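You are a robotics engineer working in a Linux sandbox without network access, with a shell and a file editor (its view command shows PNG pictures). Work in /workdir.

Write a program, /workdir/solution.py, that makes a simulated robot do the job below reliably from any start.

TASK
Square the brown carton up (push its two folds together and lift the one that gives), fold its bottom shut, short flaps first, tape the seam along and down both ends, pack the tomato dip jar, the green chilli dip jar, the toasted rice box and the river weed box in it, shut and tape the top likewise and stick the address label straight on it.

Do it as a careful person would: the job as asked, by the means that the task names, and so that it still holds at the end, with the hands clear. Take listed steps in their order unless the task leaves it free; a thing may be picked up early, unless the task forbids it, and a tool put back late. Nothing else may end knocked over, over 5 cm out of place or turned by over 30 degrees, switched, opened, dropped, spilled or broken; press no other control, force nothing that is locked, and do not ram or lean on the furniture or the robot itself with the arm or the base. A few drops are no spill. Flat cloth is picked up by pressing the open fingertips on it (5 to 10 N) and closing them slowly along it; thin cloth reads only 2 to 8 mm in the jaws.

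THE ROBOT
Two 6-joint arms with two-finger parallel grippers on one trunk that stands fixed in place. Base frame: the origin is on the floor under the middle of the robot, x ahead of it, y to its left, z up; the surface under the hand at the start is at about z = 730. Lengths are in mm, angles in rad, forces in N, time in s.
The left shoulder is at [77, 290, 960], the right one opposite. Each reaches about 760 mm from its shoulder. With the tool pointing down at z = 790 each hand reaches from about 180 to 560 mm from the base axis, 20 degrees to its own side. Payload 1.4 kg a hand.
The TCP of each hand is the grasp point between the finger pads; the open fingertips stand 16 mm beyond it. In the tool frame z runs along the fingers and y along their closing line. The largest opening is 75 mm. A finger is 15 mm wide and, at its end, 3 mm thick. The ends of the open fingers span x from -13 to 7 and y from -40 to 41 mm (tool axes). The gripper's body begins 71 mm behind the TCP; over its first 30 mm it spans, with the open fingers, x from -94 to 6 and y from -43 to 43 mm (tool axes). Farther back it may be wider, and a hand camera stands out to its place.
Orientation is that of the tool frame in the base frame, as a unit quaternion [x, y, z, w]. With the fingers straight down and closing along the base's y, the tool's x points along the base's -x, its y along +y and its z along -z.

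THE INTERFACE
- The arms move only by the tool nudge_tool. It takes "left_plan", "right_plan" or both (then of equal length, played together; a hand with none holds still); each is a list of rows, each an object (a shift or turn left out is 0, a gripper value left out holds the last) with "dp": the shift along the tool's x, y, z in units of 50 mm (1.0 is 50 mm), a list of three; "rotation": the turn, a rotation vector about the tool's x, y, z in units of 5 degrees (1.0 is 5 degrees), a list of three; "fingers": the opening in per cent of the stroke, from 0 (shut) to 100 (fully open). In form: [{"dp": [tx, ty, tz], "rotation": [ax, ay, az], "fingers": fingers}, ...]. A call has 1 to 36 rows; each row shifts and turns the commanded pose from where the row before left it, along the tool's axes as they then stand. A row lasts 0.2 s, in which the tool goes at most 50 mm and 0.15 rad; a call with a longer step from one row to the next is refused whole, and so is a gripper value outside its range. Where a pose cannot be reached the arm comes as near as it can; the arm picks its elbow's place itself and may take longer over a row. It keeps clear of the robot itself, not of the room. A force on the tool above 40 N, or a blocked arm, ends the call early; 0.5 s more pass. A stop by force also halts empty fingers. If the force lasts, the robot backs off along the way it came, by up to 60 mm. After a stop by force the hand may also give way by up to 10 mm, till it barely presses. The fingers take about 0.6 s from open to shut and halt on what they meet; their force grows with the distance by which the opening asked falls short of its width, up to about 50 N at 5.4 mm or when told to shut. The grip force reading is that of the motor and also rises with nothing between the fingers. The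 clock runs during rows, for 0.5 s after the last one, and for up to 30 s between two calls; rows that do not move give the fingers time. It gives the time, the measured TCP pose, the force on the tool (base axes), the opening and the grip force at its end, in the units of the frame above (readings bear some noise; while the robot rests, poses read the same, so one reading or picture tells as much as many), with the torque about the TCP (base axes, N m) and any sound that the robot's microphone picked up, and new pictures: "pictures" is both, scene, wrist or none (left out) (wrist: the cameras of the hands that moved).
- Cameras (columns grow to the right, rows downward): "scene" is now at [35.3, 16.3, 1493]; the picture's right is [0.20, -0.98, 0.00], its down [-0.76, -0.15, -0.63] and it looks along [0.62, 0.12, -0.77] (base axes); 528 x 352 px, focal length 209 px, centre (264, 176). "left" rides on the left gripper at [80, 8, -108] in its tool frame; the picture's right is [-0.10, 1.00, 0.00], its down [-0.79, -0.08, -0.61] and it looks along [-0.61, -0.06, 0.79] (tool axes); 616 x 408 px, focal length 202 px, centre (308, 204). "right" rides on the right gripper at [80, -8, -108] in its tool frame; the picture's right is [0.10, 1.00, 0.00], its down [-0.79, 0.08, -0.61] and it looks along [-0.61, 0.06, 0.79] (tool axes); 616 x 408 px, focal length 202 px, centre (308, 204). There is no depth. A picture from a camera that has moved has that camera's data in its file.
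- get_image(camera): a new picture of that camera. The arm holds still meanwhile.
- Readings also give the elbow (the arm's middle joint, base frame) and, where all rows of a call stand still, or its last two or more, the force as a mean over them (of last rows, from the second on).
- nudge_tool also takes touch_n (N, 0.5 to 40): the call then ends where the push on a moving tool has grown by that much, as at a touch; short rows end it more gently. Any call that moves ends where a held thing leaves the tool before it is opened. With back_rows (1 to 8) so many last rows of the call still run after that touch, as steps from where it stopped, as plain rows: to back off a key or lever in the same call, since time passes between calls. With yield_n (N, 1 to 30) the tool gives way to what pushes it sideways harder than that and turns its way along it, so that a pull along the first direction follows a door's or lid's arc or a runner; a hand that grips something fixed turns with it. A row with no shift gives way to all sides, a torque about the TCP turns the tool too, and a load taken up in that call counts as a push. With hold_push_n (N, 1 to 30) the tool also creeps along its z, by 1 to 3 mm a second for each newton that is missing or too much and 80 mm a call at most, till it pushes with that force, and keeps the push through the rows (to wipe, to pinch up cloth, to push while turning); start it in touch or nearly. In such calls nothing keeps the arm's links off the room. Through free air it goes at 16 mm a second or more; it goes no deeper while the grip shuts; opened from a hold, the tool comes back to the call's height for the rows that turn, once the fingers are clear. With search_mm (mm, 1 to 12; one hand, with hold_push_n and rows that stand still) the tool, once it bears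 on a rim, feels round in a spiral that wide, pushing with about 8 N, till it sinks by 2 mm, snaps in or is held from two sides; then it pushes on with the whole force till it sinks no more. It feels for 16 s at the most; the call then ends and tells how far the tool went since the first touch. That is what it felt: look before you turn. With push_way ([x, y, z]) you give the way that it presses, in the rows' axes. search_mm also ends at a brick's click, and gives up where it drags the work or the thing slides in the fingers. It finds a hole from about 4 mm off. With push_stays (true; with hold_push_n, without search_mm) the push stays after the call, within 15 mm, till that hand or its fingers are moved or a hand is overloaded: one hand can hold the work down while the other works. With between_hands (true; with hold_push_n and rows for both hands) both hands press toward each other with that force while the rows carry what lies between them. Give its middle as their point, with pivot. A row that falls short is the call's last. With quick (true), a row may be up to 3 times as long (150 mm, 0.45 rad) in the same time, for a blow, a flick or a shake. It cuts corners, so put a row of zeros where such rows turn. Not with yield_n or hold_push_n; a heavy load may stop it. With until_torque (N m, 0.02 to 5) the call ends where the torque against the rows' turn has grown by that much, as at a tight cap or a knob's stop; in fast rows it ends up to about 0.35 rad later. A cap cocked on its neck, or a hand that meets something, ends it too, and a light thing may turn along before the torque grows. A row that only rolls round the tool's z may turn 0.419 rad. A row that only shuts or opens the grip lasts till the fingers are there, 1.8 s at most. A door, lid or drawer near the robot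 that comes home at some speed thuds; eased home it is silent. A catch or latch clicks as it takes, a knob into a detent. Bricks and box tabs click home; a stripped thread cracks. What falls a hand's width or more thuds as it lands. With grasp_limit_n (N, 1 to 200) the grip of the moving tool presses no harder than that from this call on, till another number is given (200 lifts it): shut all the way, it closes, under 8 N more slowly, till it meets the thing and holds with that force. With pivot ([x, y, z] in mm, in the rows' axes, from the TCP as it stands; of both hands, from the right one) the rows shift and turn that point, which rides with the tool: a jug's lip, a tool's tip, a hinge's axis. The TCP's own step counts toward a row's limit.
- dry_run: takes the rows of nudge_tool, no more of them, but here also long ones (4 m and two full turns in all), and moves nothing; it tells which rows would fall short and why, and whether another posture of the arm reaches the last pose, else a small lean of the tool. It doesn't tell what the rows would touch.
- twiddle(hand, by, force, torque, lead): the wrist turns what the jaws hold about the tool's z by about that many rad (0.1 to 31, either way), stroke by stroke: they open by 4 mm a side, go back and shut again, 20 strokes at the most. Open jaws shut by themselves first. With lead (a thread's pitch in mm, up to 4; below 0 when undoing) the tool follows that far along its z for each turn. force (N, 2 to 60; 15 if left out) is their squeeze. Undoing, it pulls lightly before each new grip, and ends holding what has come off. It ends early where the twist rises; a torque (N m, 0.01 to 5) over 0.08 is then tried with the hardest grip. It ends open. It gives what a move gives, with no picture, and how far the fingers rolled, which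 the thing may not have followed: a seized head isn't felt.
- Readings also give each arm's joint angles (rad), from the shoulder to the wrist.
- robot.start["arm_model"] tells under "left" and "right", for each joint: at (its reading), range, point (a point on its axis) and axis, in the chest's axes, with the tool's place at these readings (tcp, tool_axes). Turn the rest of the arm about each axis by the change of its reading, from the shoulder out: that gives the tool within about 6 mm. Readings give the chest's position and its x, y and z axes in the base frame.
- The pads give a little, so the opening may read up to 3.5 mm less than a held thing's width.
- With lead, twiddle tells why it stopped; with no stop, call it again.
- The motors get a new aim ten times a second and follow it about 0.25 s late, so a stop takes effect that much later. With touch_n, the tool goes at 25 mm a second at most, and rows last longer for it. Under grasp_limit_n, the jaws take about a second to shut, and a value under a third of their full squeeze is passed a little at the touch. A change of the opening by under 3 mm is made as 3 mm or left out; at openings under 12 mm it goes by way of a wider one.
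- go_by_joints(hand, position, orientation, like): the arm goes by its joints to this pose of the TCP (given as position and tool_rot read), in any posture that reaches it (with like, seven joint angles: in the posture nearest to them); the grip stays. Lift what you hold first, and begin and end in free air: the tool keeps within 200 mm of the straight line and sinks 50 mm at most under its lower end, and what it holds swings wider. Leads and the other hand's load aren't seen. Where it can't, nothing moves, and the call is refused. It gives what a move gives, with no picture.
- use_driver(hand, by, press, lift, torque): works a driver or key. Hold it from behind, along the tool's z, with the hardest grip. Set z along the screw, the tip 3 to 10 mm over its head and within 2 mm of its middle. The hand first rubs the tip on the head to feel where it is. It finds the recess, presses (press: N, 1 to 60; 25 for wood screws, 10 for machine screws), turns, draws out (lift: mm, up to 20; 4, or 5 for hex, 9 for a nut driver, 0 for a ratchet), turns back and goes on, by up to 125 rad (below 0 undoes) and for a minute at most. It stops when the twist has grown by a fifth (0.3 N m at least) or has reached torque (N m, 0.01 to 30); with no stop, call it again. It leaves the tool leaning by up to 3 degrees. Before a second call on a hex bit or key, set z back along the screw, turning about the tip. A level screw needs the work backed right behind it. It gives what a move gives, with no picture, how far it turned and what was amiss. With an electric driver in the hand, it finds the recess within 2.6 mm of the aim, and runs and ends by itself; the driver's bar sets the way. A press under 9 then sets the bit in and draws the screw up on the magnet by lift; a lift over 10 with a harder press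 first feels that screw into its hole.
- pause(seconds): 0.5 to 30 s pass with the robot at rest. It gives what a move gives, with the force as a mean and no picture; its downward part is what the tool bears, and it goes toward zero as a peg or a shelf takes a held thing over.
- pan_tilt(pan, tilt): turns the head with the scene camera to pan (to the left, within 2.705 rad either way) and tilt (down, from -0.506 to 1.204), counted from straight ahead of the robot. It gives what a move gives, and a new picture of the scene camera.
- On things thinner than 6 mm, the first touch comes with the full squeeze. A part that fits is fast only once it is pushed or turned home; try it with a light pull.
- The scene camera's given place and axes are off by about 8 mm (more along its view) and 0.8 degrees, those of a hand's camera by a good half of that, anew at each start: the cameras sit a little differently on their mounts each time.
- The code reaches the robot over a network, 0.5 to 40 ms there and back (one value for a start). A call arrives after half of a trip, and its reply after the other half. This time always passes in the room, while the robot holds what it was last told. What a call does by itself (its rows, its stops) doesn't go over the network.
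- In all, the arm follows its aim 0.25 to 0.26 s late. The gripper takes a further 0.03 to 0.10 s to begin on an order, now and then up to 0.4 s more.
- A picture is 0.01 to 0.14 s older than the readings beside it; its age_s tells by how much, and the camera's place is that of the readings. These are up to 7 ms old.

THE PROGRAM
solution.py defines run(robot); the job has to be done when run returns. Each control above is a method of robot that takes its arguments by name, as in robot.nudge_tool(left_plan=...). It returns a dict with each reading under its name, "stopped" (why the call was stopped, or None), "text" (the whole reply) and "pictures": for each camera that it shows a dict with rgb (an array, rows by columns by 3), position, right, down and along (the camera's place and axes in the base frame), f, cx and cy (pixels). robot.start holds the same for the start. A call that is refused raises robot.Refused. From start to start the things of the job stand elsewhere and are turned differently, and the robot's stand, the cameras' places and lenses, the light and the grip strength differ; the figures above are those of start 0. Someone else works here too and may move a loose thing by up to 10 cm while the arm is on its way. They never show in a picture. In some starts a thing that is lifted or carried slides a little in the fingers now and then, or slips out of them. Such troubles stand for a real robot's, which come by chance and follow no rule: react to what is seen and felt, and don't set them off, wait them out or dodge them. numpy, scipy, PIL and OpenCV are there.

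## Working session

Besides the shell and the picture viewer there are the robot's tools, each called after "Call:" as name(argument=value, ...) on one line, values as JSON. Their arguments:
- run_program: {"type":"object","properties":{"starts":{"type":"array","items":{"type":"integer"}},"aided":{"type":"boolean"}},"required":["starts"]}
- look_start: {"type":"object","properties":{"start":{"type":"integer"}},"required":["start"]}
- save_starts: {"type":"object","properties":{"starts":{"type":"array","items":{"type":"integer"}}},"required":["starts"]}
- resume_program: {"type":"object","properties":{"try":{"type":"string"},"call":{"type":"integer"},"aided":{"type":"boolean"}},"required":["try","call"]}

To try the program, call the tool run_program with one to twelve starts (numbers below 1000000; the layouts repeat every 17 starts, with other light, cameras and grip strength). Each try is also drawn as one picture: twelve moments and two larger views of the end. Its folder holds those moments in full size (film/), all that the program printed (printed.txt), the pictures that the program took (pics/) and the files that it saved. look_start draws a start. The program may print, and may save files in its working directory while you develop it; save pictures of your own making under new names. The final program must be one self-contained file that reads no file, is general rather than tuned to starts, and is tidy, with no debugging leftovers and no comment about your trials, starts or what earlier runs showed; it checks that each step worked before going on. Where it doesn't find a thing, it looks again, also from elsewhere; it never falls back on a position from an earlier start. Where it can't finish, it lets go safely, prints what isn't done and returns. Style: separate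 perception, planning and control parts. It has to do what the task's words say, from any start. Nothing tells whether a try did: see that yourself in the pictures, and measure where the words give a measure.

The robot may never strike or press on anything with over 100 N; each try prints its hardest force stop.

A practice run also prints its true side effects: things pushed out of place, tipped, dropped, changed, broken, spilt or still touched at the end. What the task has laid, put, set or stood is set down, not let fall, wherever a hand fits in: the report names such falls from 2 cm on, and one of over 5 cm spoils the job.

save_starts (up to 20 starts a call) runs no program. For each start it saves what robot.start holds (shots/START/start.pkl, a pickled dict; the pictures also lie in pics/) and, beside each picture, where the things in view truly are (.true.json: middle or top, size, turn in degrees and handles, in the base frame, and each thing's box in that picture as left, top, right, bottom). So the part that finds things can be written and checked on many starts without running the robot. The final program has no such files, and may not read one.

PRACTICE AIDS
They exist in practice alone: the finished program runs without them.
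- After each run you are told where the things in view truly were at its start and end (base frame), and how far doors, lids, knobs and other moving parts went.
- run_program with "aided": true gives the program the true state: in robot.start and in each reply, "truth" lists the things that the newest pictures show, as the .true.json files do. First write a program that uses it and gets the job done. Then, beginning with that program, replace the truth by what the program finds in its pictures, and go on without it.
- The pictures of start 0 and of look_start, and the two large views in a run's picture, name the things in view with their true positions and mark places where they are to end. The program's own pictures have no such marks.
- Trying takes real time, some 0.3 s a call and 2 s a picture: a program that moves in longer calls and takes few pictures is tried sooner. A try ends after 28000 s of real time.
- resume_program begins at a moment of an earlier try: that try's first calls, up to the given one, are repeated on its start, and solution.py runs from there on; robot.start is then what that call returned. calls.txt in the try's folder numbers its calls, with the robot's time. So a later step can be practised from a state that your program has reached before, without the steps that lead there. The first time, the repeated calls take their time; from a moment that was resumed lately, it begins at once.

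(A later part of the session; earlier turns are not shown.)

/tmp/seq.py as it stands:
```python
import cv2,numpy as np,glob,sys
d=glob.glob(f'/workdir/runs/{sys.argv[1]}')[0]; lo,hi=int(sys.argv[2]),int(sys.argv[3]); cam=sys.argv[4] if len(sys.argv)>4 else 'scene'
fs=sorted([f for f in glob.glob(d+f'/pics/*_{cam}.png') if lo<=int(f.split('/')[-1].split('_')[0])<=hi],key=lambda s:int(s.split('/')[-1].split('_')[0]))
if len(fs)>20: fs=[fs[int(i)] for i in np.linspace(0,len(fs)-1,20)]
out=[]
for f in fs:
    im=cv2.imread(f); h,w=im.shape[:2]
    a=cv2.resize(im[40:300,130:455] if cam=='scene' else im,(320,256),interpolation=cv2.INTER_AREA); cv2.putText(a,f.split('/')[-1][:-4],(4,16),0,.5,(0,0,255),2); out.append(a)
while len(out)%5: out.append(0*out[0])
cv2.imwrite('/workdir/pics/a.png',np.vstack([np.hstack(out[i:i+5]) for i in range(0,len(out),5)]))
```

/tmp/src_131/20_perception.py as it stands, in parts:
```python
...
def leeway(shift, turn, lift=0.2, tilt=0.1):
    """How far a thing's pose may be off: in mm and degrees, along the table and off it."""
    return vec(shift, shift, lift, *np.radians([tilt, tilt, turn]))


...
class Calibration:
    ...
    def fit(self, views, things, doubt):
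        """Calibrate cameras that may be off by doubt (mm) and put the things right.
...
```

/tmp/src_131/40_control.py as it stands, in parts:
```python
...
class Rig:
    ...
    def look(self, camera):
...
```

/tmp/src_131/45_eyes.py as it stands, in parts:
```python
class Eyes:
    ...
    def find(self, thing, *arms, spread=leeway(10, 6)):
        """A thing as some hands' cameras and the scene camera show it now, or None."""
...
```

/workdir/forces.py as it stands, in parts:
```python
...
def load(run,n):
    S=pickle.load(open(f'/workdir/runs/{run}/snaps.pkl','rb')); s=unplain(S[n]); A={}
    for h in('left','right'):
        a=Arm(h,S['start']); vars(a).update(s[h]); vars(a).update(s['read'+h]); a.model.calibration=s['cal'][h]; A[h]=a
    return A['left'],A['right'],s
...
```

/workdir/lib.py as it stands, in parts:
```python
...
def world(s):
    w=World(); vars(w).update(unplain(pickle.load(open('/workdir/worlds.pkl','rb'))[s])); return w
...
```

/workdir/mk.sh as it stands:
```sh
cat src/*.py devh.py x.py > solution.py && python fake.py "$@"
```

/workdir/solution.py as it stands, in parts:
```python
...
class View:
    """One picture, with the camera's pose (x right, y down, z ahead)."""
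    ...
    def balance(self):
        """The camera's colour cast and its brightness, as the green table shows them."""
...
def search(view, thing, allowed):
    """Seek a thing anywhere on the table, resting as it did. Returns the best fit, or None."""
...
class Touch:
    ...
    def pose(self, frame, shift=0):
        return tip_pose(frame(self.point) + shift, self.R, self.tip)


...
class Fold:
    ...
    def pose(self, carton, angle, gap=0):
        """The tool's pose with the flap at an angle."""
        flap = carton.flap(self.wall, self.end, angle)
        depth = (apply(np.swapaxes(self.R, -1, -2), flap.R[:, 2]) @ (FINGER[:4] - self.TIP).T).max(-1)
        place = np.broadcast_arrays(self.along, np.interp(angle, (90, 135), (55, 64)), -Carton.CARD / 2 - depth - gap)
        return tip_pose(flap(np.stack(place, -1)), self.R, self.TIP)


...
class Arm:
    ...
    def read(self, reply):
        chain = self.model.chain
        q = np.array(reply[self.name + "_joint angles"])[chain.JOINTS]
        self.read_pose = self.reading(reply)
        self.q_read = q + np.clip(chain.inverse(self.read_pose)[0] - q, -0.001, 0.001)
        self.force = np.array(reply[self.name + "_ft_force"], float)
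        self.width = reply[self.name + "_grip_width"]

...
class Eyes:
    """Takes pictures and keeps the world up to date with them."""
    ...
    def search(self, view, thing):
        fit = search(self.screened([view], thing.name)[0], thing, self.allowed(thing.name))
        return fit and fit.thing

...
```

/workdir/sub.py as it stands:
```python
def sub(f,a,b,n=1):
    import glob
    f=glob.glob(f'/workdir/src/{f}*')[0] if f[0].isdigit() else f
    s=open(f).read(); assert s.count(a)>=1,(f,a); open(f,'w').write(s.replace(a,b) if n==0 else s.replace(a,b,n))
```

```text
truly, at the end (base frame, mm): brown carton middle [564.0, -94.0, 780.0], turned -52.0 degrees; address label middle [525.0, -125.0, 830.0], turned -141.0 degrees; black die middle [516.0, 390.0, 742.0], turned -90.0 degrees; brass die middle [516.0, 310.0, 742.0], turned -90.0 degrees; copper die middle [516.0, 230.0, 742.0], turned -90.0 degrees; noodle press base middle [568.0, 580.0, 818.0], turned -90.0 degrees
truly, parts that move: brown carton back bottom flap turns from 90 (shut) to 0 (open) degrees: 0 at the start, -6.3 to 90.3 on the way, 90 at the end; brown carton front bottom flap turns from 90 (shut) to 0 (open) degrees: 0 at the start, 0 to 90.3 on the way, 90 at the end; brown carton left bottom flap turns from 90 (shut) to 0 (open) degrees: 0 at the start, 0 to 105 on the way, 89.7 at the end; brown carton back wall turns from 90 (shut) to 0 (open) degrees: 178 at the start, 45 to 178 on the way, 90.4 at the end; brown carton left wall turns from 90 (shut) to 0 (open) degrees: 2 at the start, 2 to 135 on the way, 89.6 at the end; brown carton back top flap turns from 90 (shut) to 0 (open) degrees: 0 at the start, -0.2 to 90.3 on the way, 89.9 at the end; brown carton front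 top flap turns from 90 (shut) to 0 (open) degrees: 0 at the start, -14.3 to 90.3 on the way, 90.2 at the end; brown carton left top flap turns from 90 (shut) to 0 (open) degrees: 0 at the start, 0 to 102.4 on the way, 89.9 at the end
Trouble with the step 'tape its top': the tape on the top has a gap
The carton is packed, taped and labelled.

start 1044: the program ran to its end; ended at 1478 s after 1079 calls; force stops 0; side effects: none; picture: runs/131_start1044/film.png
truly, at the start (base frame, mm): brown carton middle [448.0, -171.0, 732.0], turned -102.0 degrees; tomato dip jar middle [390.0, 7.0, 763.0], turned -179.0 degrees; brown carton inside top [406.0, -163.0, 808.0], turned -102.0 degrees; green chilli dip jar middle [409.0, 99.0, 763.0], turned 19.0 degrees; toasted rice box middle [584.0, -31.0, 750.0], turned -93.0 degrees; river weed box middle [537.0, 59.0, 747.0], turned 116.0 degrees; address label middle [644.0, 84.0, 805.0], turned -97.0 degrees; brown carton left bottom flap middle [373.0, -126.0, 738.0], turned to 0.0 degrees (shut 90.0, open 0.0); brown carton front bottom flap middle [363.0, -154.0, 732.0], turned to 0.0 degrees (shut 90.0, open 0.0); brown carton left wall middle [454.0, -142.0, 738.0], turned to 2.0 degrees (shut 90.0, open 0.0); brown carton back bottom flap middle [333.0, -301.0, 741.0], turned to 0.0 degrees (shut 90.0, open 0.0); brown carton back wall middle [418.0, -318.0, 741.0], turned to 178.0 degrees (shut 90.0, open 0.0); black die middle [466.0, 390.0, 742.0], turned -90.0 degrees; brown carton left top flap middle [534.0, -158.0, 738.0], turned to 0.0 degrees (shut 90.0, open 0.0); brown carton front top flap middle [532.0, -189.0, 732.0], turned to 0.0 degrees (shut 90.0, open 0.0); brass die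 middle [466.0, 310.0, 742.0], turned -90.0 degrees
truly, at the end (base frame, mm): brown carton middle [549.0, -83.0, 780.0], turned -51.0 degrees; tomato dip jar middle [476.0, -46.0, 770.0], turned -117.0 degrees; address label middle [509.0, -120.0, 830.0], turned -141.0 degrees; black die middle [466.0, 390.0, 742.0], turned -90.0 degrees; brass die middle [466.0, 310.0, 742.0], turned -90.0 degrees; copper die middle [466.0, 230.0, 742.0], turned -90.0 degrees; noodle press base middle [518.0, 580.0, 818.0], turned -90.0 degrees; wing nut middle [561.0, 390.0, 740.0], turned -90.0 degrees; wing nut middle [561.0, 315.0, 740.0], turned -90.0 degrees
truly, parts that move: brown carton left bottom flap turns from 90 (shut) to 0 (open) degrees: 0 at the start, 0 to 104.1 on the way, 89.7 at the end; brown carton front bottom flap turns from 90 (shut) to 0 (open) degrees: 0 at the start, -2.1 to 90.3 on the way, 90 at the end; brown carton left wall turns from 90 (shut) to 0 (open) degrees: 2 at the start, 2 to 135 on the way, 88.4 at the end; brown carton back bottom flap turns from 90 (shut) to 0 (open) degrees: 0 at the start, -25.2 to 90.3 on the way, 90 at the end; brown carton back wall turns from 90 (shut) to 0 (open) degrees: 178 at the start, 45 to 178 on the way, 91.6 at the end; brown carton left top flap turns from 90 (shut) to 0 (open) degrees: 0 at the start, 0 to 100.1 on the way, 89.8 at the end; brown carton front top flap turns from 90 (shut) to 0 (open) degrees: 0 at the start, -8.1 to 90.3 on the way, 90.1 at the end; brown carton back top flap turns from 90 (shut) to 0 (open) degrees: 0 at the start, -5.6 to 90.3 on the way, 89.9 at the end
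Trouble with the step 'pack the tomato dip jar': the tomato dip jar does not stay in its place
The carton is packed, taped and labelled.
```

```bash
cd /workdir; d=runs/131_start1038; ls $d/pics/*.png | xargs -n1 basename | sort -n | tail -32 | tr '\n' ' '; sed -n 1,66p src/45_eyes.py; python /tmp/seq.py 131_start1038 1130 1400; cp pics/a.png pics/b.png; python /tmp/seq.py 131_start1038 1130 1400 left
```

```text
993_scene.png 1014_right.png 1015_scene.png 1096_right.png 1099_scene.png 1100_scene.png 1102_right.png 1105_left.png 1108_left.png 1123_left.png 1124_scene.png 1125_scene.png 1134_scene.png 1135_scene.png 1142_scene.png 1143_scene.png 1150_scene.png 1151_scene.png 1158_scene.png 1159_scene.png 1166_scene.png 1167_scene.png 1173_scene.png 1174_scene.png 1180_scene.png 1181_scene.png 1187_scene.png 1188_scene.png 1190_right.png 1191_scene.png 1209_right.png 1210_scene.png 

class Eyes:
    """Takes pictures and keeps the world up to date with them."""
    HEAD = ((-0.25, 0.95), (0.3, 0.85), (-0.8, 1.0))

    def __init__(self, rig, world):
        self.rig, self.world = rig, world

    def screened(self, views, name):
        for view in views:
            view.screens = self.world.solids("table", "surroundings", "label feeder", name)
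        return views

    def allowed(self, name):
        """A test for places at which a thing of that name may be."""
        others = self.world.solids("table", "surroundings", "carton", name)
        return lambda point: self.world.table.in_use(point) and (
            name == "address label" or distance(others, vec(*point[:2], TABLE + 20)) > 0)

    def search(self, view, thing):
        fit = search(self.screened([view], thing.name)[0], thing, self.allowed(thing.name))
        return fit and fit.thing

    def fit(self, views, thing, spread=leeway(10, 6), reach=20):
        """The thing near where it is thought to be, or None."""
        fit = Fit(self.screened(views, thing.name), thing, spread, reach)
        return fit if fit.quality > 0.6 - 0.12 * thing.fallen and fit.count > 10 else None

    def find(self, thing, *arms, spread=leeway(10, 6)):
        """A thing as some hands' cameras and the scene camera show it now, or None."""
        views = [self.rig.look(arm.name) for arm in arms]
        fit = self.fit(views, thing, spread) if views and not isinstance(thing, Carton) else None
        if fit is None or fit.count < 25:
            views.append(self.rig.look("scene"))
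            fit = self.fit(views, thing, spread)
        if fit is None and isinstance(thing, Carton):
            fit = self.fit(views, thing, leeway(30, 6), 50)
            fit = fit and self.fit(views, fit.thing, spread)
        for view in views[::-1] * (fit is None):
            guess = self.search(view, thing)
            fit = guess and self.fit(views, guess, spread)
            if fit:
                break
        if fit and isinstance(thing, Carton) and (better := misjudged_flaps(views, fit.thing)):
            fit = self.fit(views, fit.thing.folded(better), spread) or fit
        return fit and self.world.put(fit.thing)

    def refresh(self):
        """Note which of the loose things that the scene camera sees have been moved."""
        view = self.rig.look("scene")
        for name in ("tape gun", *[good.name for good in GOODS]):
            if name in self.world.things and not self.fit([view], self.world[name], leeway(3, 3), 8):
                self.world.put(self.search(view, self.world[name]) or self.world[name])

    def find_among(self, guesses, views, spread=leeway(10, 8)):
        """A thing in that one of some states, the likeliest first, which some views bear out best. Or None."""
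        found = []
        for rank, guess in enumerate(guesses):
            fits = [self.fit(views, start, spread) for start in (guess, *[self.search(view, guess) for view in views]) if start]
            found += [(fit.quality - 0.02 * rank, fit.thing) for fit in fits if fit]
        return self.world.put(best_of(found, "see it")[0]) if found else None

    def find_carton_among(self, guesses):
        return self.find_among(guesses, [self.rig.look("scene")], Carton.LOOSE)
Traceback (most recent call last):
  File "/tmp/seq.py", line 10, in <module>
    cv2.imwrite('/workdir/pics/a.png',np.vstack([np.hstack(out[i:i+5]) for i in range(0,len(out),5)]))
                                      ~~~~~~~~~^^^^^^^^^^^^^^^^^^^^^^^^^^^^^^^^^^^^^^^^^^^^^^^^^^^^^^
ValueError: need at least one array to concatenate
```

View /workdir/pics/b.png

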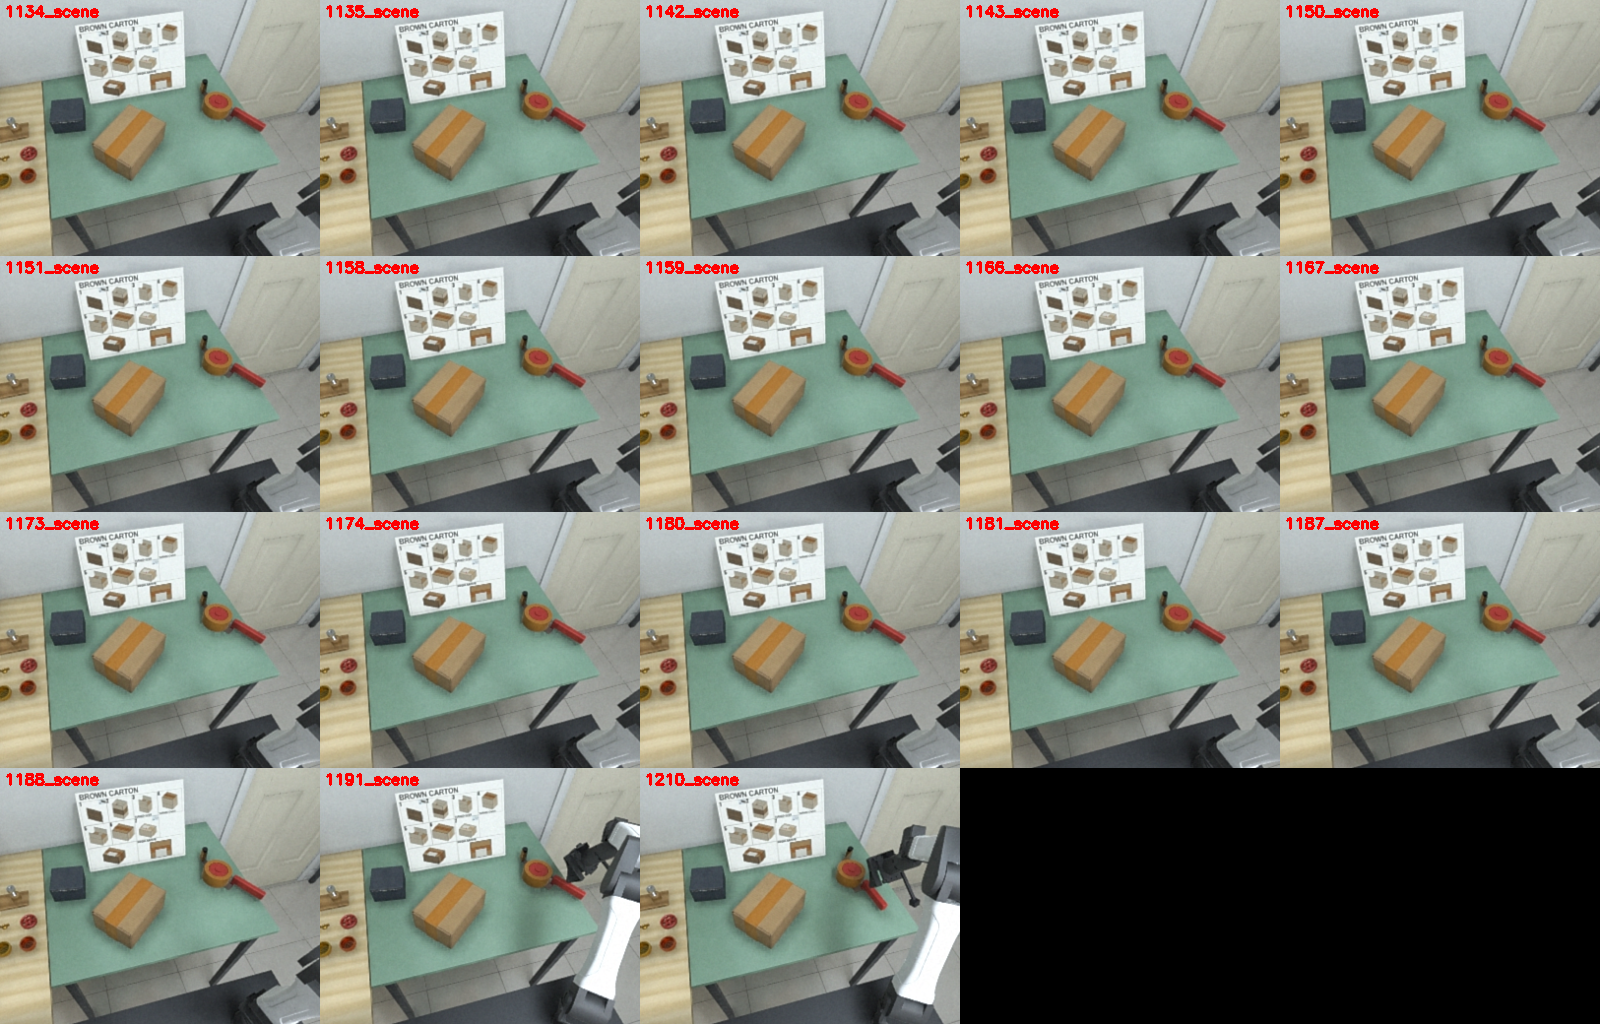

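View /workdir/pics/a.png

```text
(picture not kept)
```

```bash
cd /workdir; python - <<'E'
import cv2,numpy as np,glob
def last(s):
    fs=sorted(glob.glob(f'runs/131_start{s}/pics/*_left.png'),key=lambda s:int(s.split('/')[-1].split('_')[0])); return fs
d='runs/131_start1038/pics/'
a=cv2.imread(d+'1108_left.png'); b=cv2.imread(d+'1123_left.png')
z=lambda f:cv2.resize(cv2.imread(f)[90:230,130:340],(616,408),interpolation=cv2.INTER_CUBIC)
o=last(1044)[-2]; n=int(o.split('/')[-1].split('_')[0]); print(o)
cv2.imwrite('pics/a.png',np.vstack([np.hstack([a,b,z(d+'1124_scene.png')]),np.hstack([cv2.imread(last(1044)[-3]),cv2.imread(o),z(f'runs/131_start1044/pics/{n+1}_scene.png')])]))
E
```

```text
runs/131_start1044/pics/1009_left.png
```

View /workdir/pics/a.png

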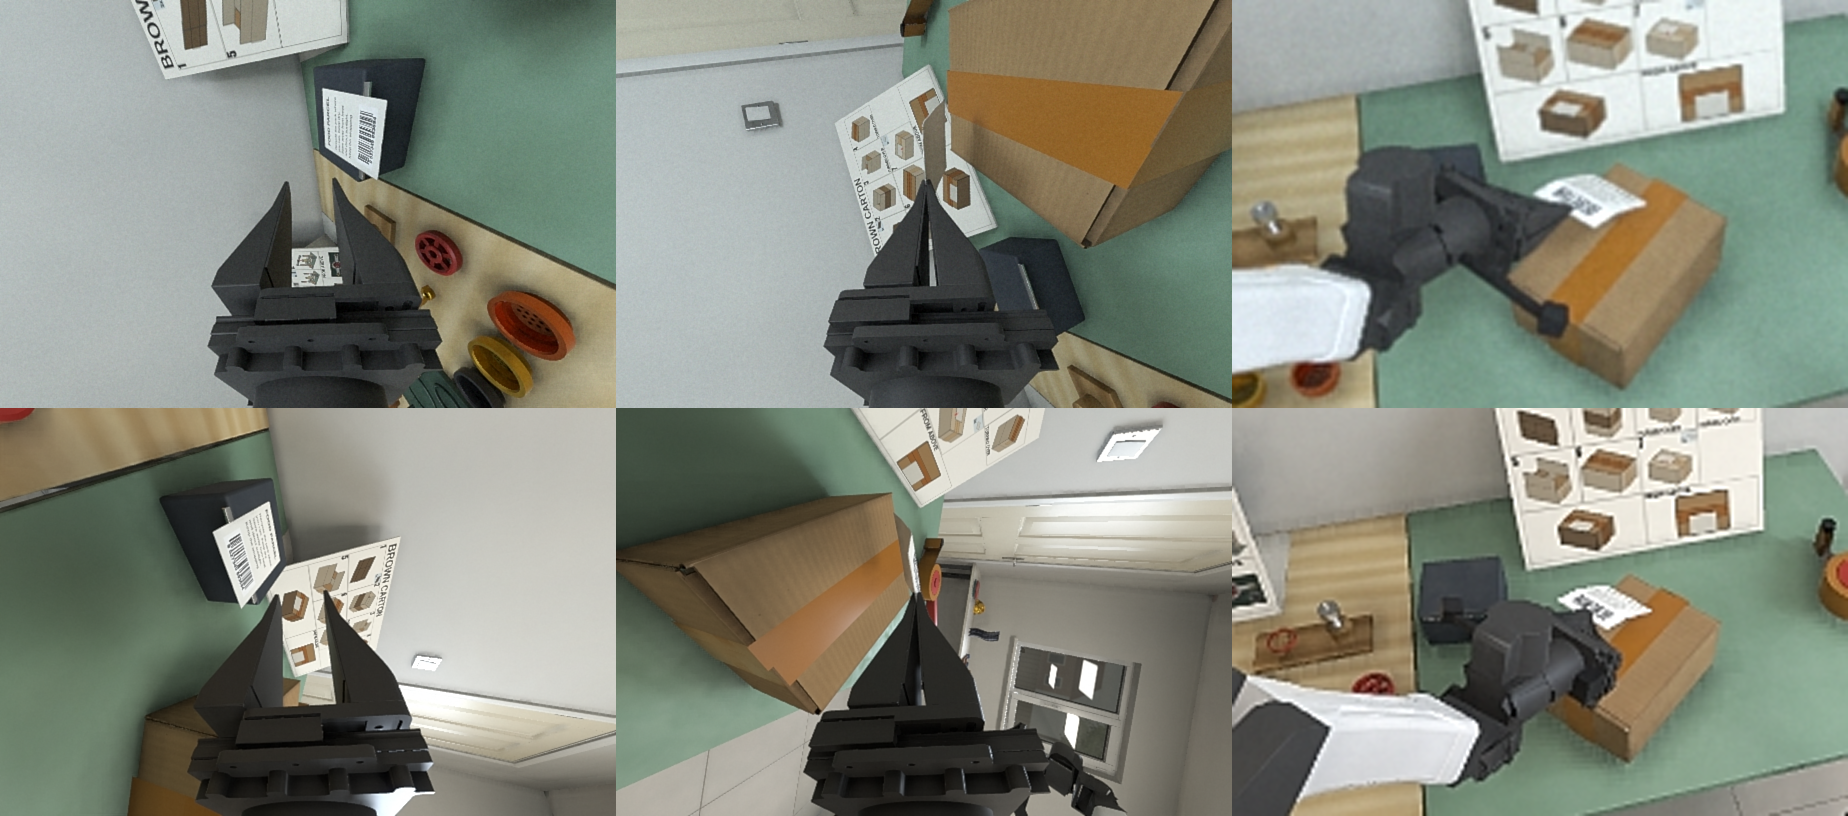

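```bash
cd /workdir; export OMP_NUM_THREADS=1 OPENBLAS_NUM_THREADS=1
cat > /tmp/e.py <<'E'
from sub import sub
sub('65', '''and label and self.eyes.find(label):''', '''and label and self.eyes.still_there(label, self.rig.look("scene")):''')
sub('45', '''    def refresh(self):
''', '''    def still_there(self, thing, view):
        """Whether a view shows a thing just where it was."""
        return self.fit([view], thing, leeway(3, 3), 8) is not None

    def refresh(self):
''')
sub('45', '''and not self.fit([view], self.world[name], leeway(3, 3), 8):''', '''and not self.still_there(self.world[name], view):''')
E
PYTHONPATH=/workdir python /tmp/e.py
for r in 127 129 130 131; do for d in runs/${r}_start*; do f=$(ls -tr $d/pics/*.png | head -1); l=$(ls -tr $d/pics/*.png | tail -1); echo -n "$(date -u -r $f +%H:%M)-$(date -u -r $l +%H:%M) "; done; echo; done
grep -n "^class View" -A32 src/20_perception.py; grep -n "^class Fit" -A22 src/20_perception.py
```

```text
00:00-00:00 00:00-00:00 00:00-00:00 00:00-00:00 00:00-00:00 00:00-00:00 00:00-00:00 00:00-00:00 00:00-00:00 00:00-00:00 00:00-00:00 00:00-00:00 
00:00-00:00 00:00-00:00 00:00-00:00 00:00-00:00 00:00-00:00 00:00-00:00 00:00-00:00 00:00-00:00 00:00-00:00 00:00-00:00 00:00-00:00 00:00-00:00 
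00:00-00:00 00:00-00:00 00:00-00:00 00:00-00:00 00:00-00:00 00:00-00:00 00:00-00:00 00:00-00:00 00:00-00:00 00:00-00:00 00:00-00:00 00:00-00:00 
00:00-00:00 00:00-00:00 00:00-00:00 00:00-00:00 00:00-00:00 00:00-00:00 00:00-00:00 00:00-00:00 00:00-00:00 00:00-00:00 00:00-00:00 00:00-00:00 
15:class View:
16-    """One picture, with the camera's pose (x right, y down, z ahead)."""
17-
18-    def __init__(self, name, picture):
19-        self.name, self.rgb = name, np.asarray(picture["rgb"])
20-        self.f, self.centre = picture["f"], vec(picture["cx"], picture["cy"])
21-        R = np.array([picture["right"], picture["down"], picture["along"]], float).T
22-        self.given = Pose(picture["position"], Rotation.from_matrix(R).as_matrix())
23-        self.pose, self.q, self.opening = self.given, None, None
24-        self.cast, self.table_level = np.zeros(2), 135.0
25-        self.blockers, self.screens = np.zeros((0, 4)), []
26-        self.cache = {}
27-
28-    def project(self, points, pose=None):
29-        local = (pose or self.pose).local(points)
30-        depth = local[..., 2]
31-        return local[..., :2] / np.maximum(depth, 8)[..., None] * self.f + self.centre, depth
32-
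33-    def at_height(self, pixels, z):
34-        flat = (np.asarray(pixels, float) - self.centre) / self.f
35-        rays = np.concatenate([flat, np.ones_like(flat[..., :1])], -1) @ self.pose.R.T
36-        return self.pose.p + rays * ((z - self.pose.p[2]) / np.minimum(rays[..., 2:], -1e-3))
37-
38-    @staticmethod
39-    def sample(image, pixels, outside=np.nan):
40-        return map_coordinates(image, [pixels[..., 1] - 0.5, pixels[..., 0] - 0.5], order=1, cval=outside)
41-
42-    def colours(self):
43-        if "colours" not in self.cache:
44-            self.cache["colours"] = cv2.GaussianBlur(self.rgb.astype(np.float32), (0, 0), 0.6)
45-        return self.cache["colours"]
46-
47-    def chroma(self):
195:class Fit:
196-    """A thing, changed till its silhouette lies on the edges in some views.
197-
198-    The spread tells how far each of its values may be off, and the reach how far (mm)
199-    edges are sought at first. Each view's camera may give a little, too."""
200-    VIEW_SPREAD = leeway(1.0, 0.2, 1.0, 0.2)
201-
202-    def __init__(self, views, thing, spread, reach, view_spread=VIEW_SPREAD):
203-        count = len(spread)
204-        prior = np.diag(1 / np.concatenate([spread, *[view_spread] * len(views)]) ** 2)
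205-        x = np.zeros(len(prior))
206-        for reach in [*np.geomspace(reach, 4, 2 + int(3 * np.log(reach / 4))), 4]:
207-            now = thing.changed(x[:count])
208-            bodies, covers = now.bodies(), [cover.placed(now.pose) for cover in thing.COVERS]
209-            motions = derivative(lambda change: np.vstack(thing.changed(change).bodies()), x[:count])
210-            self.sightings, J = [], []
211-            for i, view in enumerate(views):
212-                own = slice(count + 6 * i, count + 6 * i + 6)
213-                sighting = Sighting(view, twisted(view.pose, x[own]), bodies, thing.paints, reach, covers)
214-                rows = np.zeros((len(sighting.points), len(x)))
215-                rows[:, :count] = (sighting.blend @ motions * sighting.gradients(
216-                    sighting.pose, sighting.points)).sum(-1).T
217-                rows[:, own] = sighting.by_camera(sighting.pose, sighting.points)
```

```bash
cd /workdir; export OMP_NUM_THREADS=1 OPENBLAS_NUM_THREADS=1
cat > /tmp/t.py <<'E'
exec(open('/workdir/lib.py').read())
num=lambda s:int(s.split('/')[-1].split('_')[0])
def view(f,bal=None):
    d=json.load(open(f[:-4]+'.json')); d['rgb']=cv2.imread(f)[...,::-1]; v=View('scene',d)
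    if bal: v.cast,v.table_level=bal
    return v
for d in sorted(glob.glob('/workdir/runs/131_start*'))+sorted(glob.glob('/workdir/runs/130_start*')):
    S=int(d.split('start')[-1]); sc=sorted(glob.glob(d+'/pics/*_scene.png'),key=num); le=sorted(glob.glob(d+'/pics/*_left.png'),key=num)
    ns={num(f) for f in sc}
    if d.endswith('130_start1026'): continue
    g=num(le[-1]) if S==1038 else num(le[-2]); held=[f for f in sc if num(f)==g+1]
    if not held: print(S,'no picture'); continue
    before=[f for f in sc if num(f)<g][-1]; bal=view(sc[0]).balance()
    E=Eyes(None,world(S%17)); b=view(before,bal); lab=E.world['address label']
    f=E.fit([b],lab,leeway(15,6),25); lab=f.thing if f else E.search(b,lab)
    h=view(held[0],bal); s=E.search(h,lab)
    print(d[-13:],'on feeder:',E.still_there(lab,b),'| in hand:',E.still_there(lab,h),'| whole-picture search finds:',s and s.pose.p.round())
E
python /tmp/t.py; ./mk.sh 1; cat src/*.py > solution.py; diff solution.py old/solution_131.py
```

```text
131_start1026 on feeder: True | in hand: False | whole-picture search finds: [ 603. -128.  805.]
131_start1034 on feeder: True | in hand: False | whole-picture search finds: [ 580. -110.  805.]
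131_start1035 on feeder: True | in hand: False | whole-picture search finds: None
131_start1036 on feeder: True | in hand: False | whole-picture search finds: None
131_start1037 on feeder: True | in hand: False | whole-picture search finds: None
131_start1038 on feeder: True | in hand: False | whole-picture search finds: [ 593. -118.  805.]
131_start1039 on feeder: True | in hand: False | whole-picture search finds: None
131_start1040 on feeder: True | in hand: False | whole-picture search finds: [ 588. -116.  805.]
131_start1041 on feeder: True | in hand: False | whole-picture search finds: None
131_start1042 on feeder: True | in hand: False | whole-picture search finds: [ 584. -109.  805.]
131_start1043 on feeder: True | in hand: False | whole-picture search finds: None
131_start1044 on feeder: True | in hand: False | whole-picture search finds: [ 605. -131.  805.]
130_start1019 on feeder: True | in hand: False | whole-picture search finds: None
130_start1022 on feeder: True | in hand: False | whole-picture search finds: [ 581. -123.  805.]
130_start1024 on feeder: True | in hand: False | whole-picture search finds: None
130_start1025 on feeder: True | in hand: False | whole-picture search finds: [ 597. -116.  805.]
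130_start1027 on feeder: True | in hand: False | whole-picture search finds: [ 587. -133.  805.]
130_start1028 on feeder: True | in hand: False | whole-picture search finds: [ 600. -118.  805.]
130_start1029 on feeder: True | in hand: False | whole-picture search finds: [ 591. -143.  805.]
130_start1030 on feeder: True | in hand: False | whole-picture search finds: None
130_start1031 on feeder: True | in hand: False | whole-picture search finds: None
130_start1032 on feeder: True | in hand: False | whole-picture search finds: [ 584. -120.  805.]
130_start1033 on feeder: True | in hand: False | whole-picture search finds: [ 578. -122.  805.]
1 28s ok calls 650
2604,2607d2603
<     def still_there(self, thing, view):
<         """Whether a view shows a thing just where it was."""
<         return self.fit([view], thing, leeway(3, 3), 8) is not None
< 
2612c2608
<             if name in self.world.things and not self.still_there(self.world[name], view):
---
>             if name in self.world.things and not self.fit([view], self.world[name], leeway(3, 3), 8):
3600c3596
<         if not self.eyes.check_grip(arm) and label and self.eyes.still_there(label, self.rig.look("scene")):
---
>         if not self.eyes.check_grip(arm) and label and self.eyes.find(label):
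```

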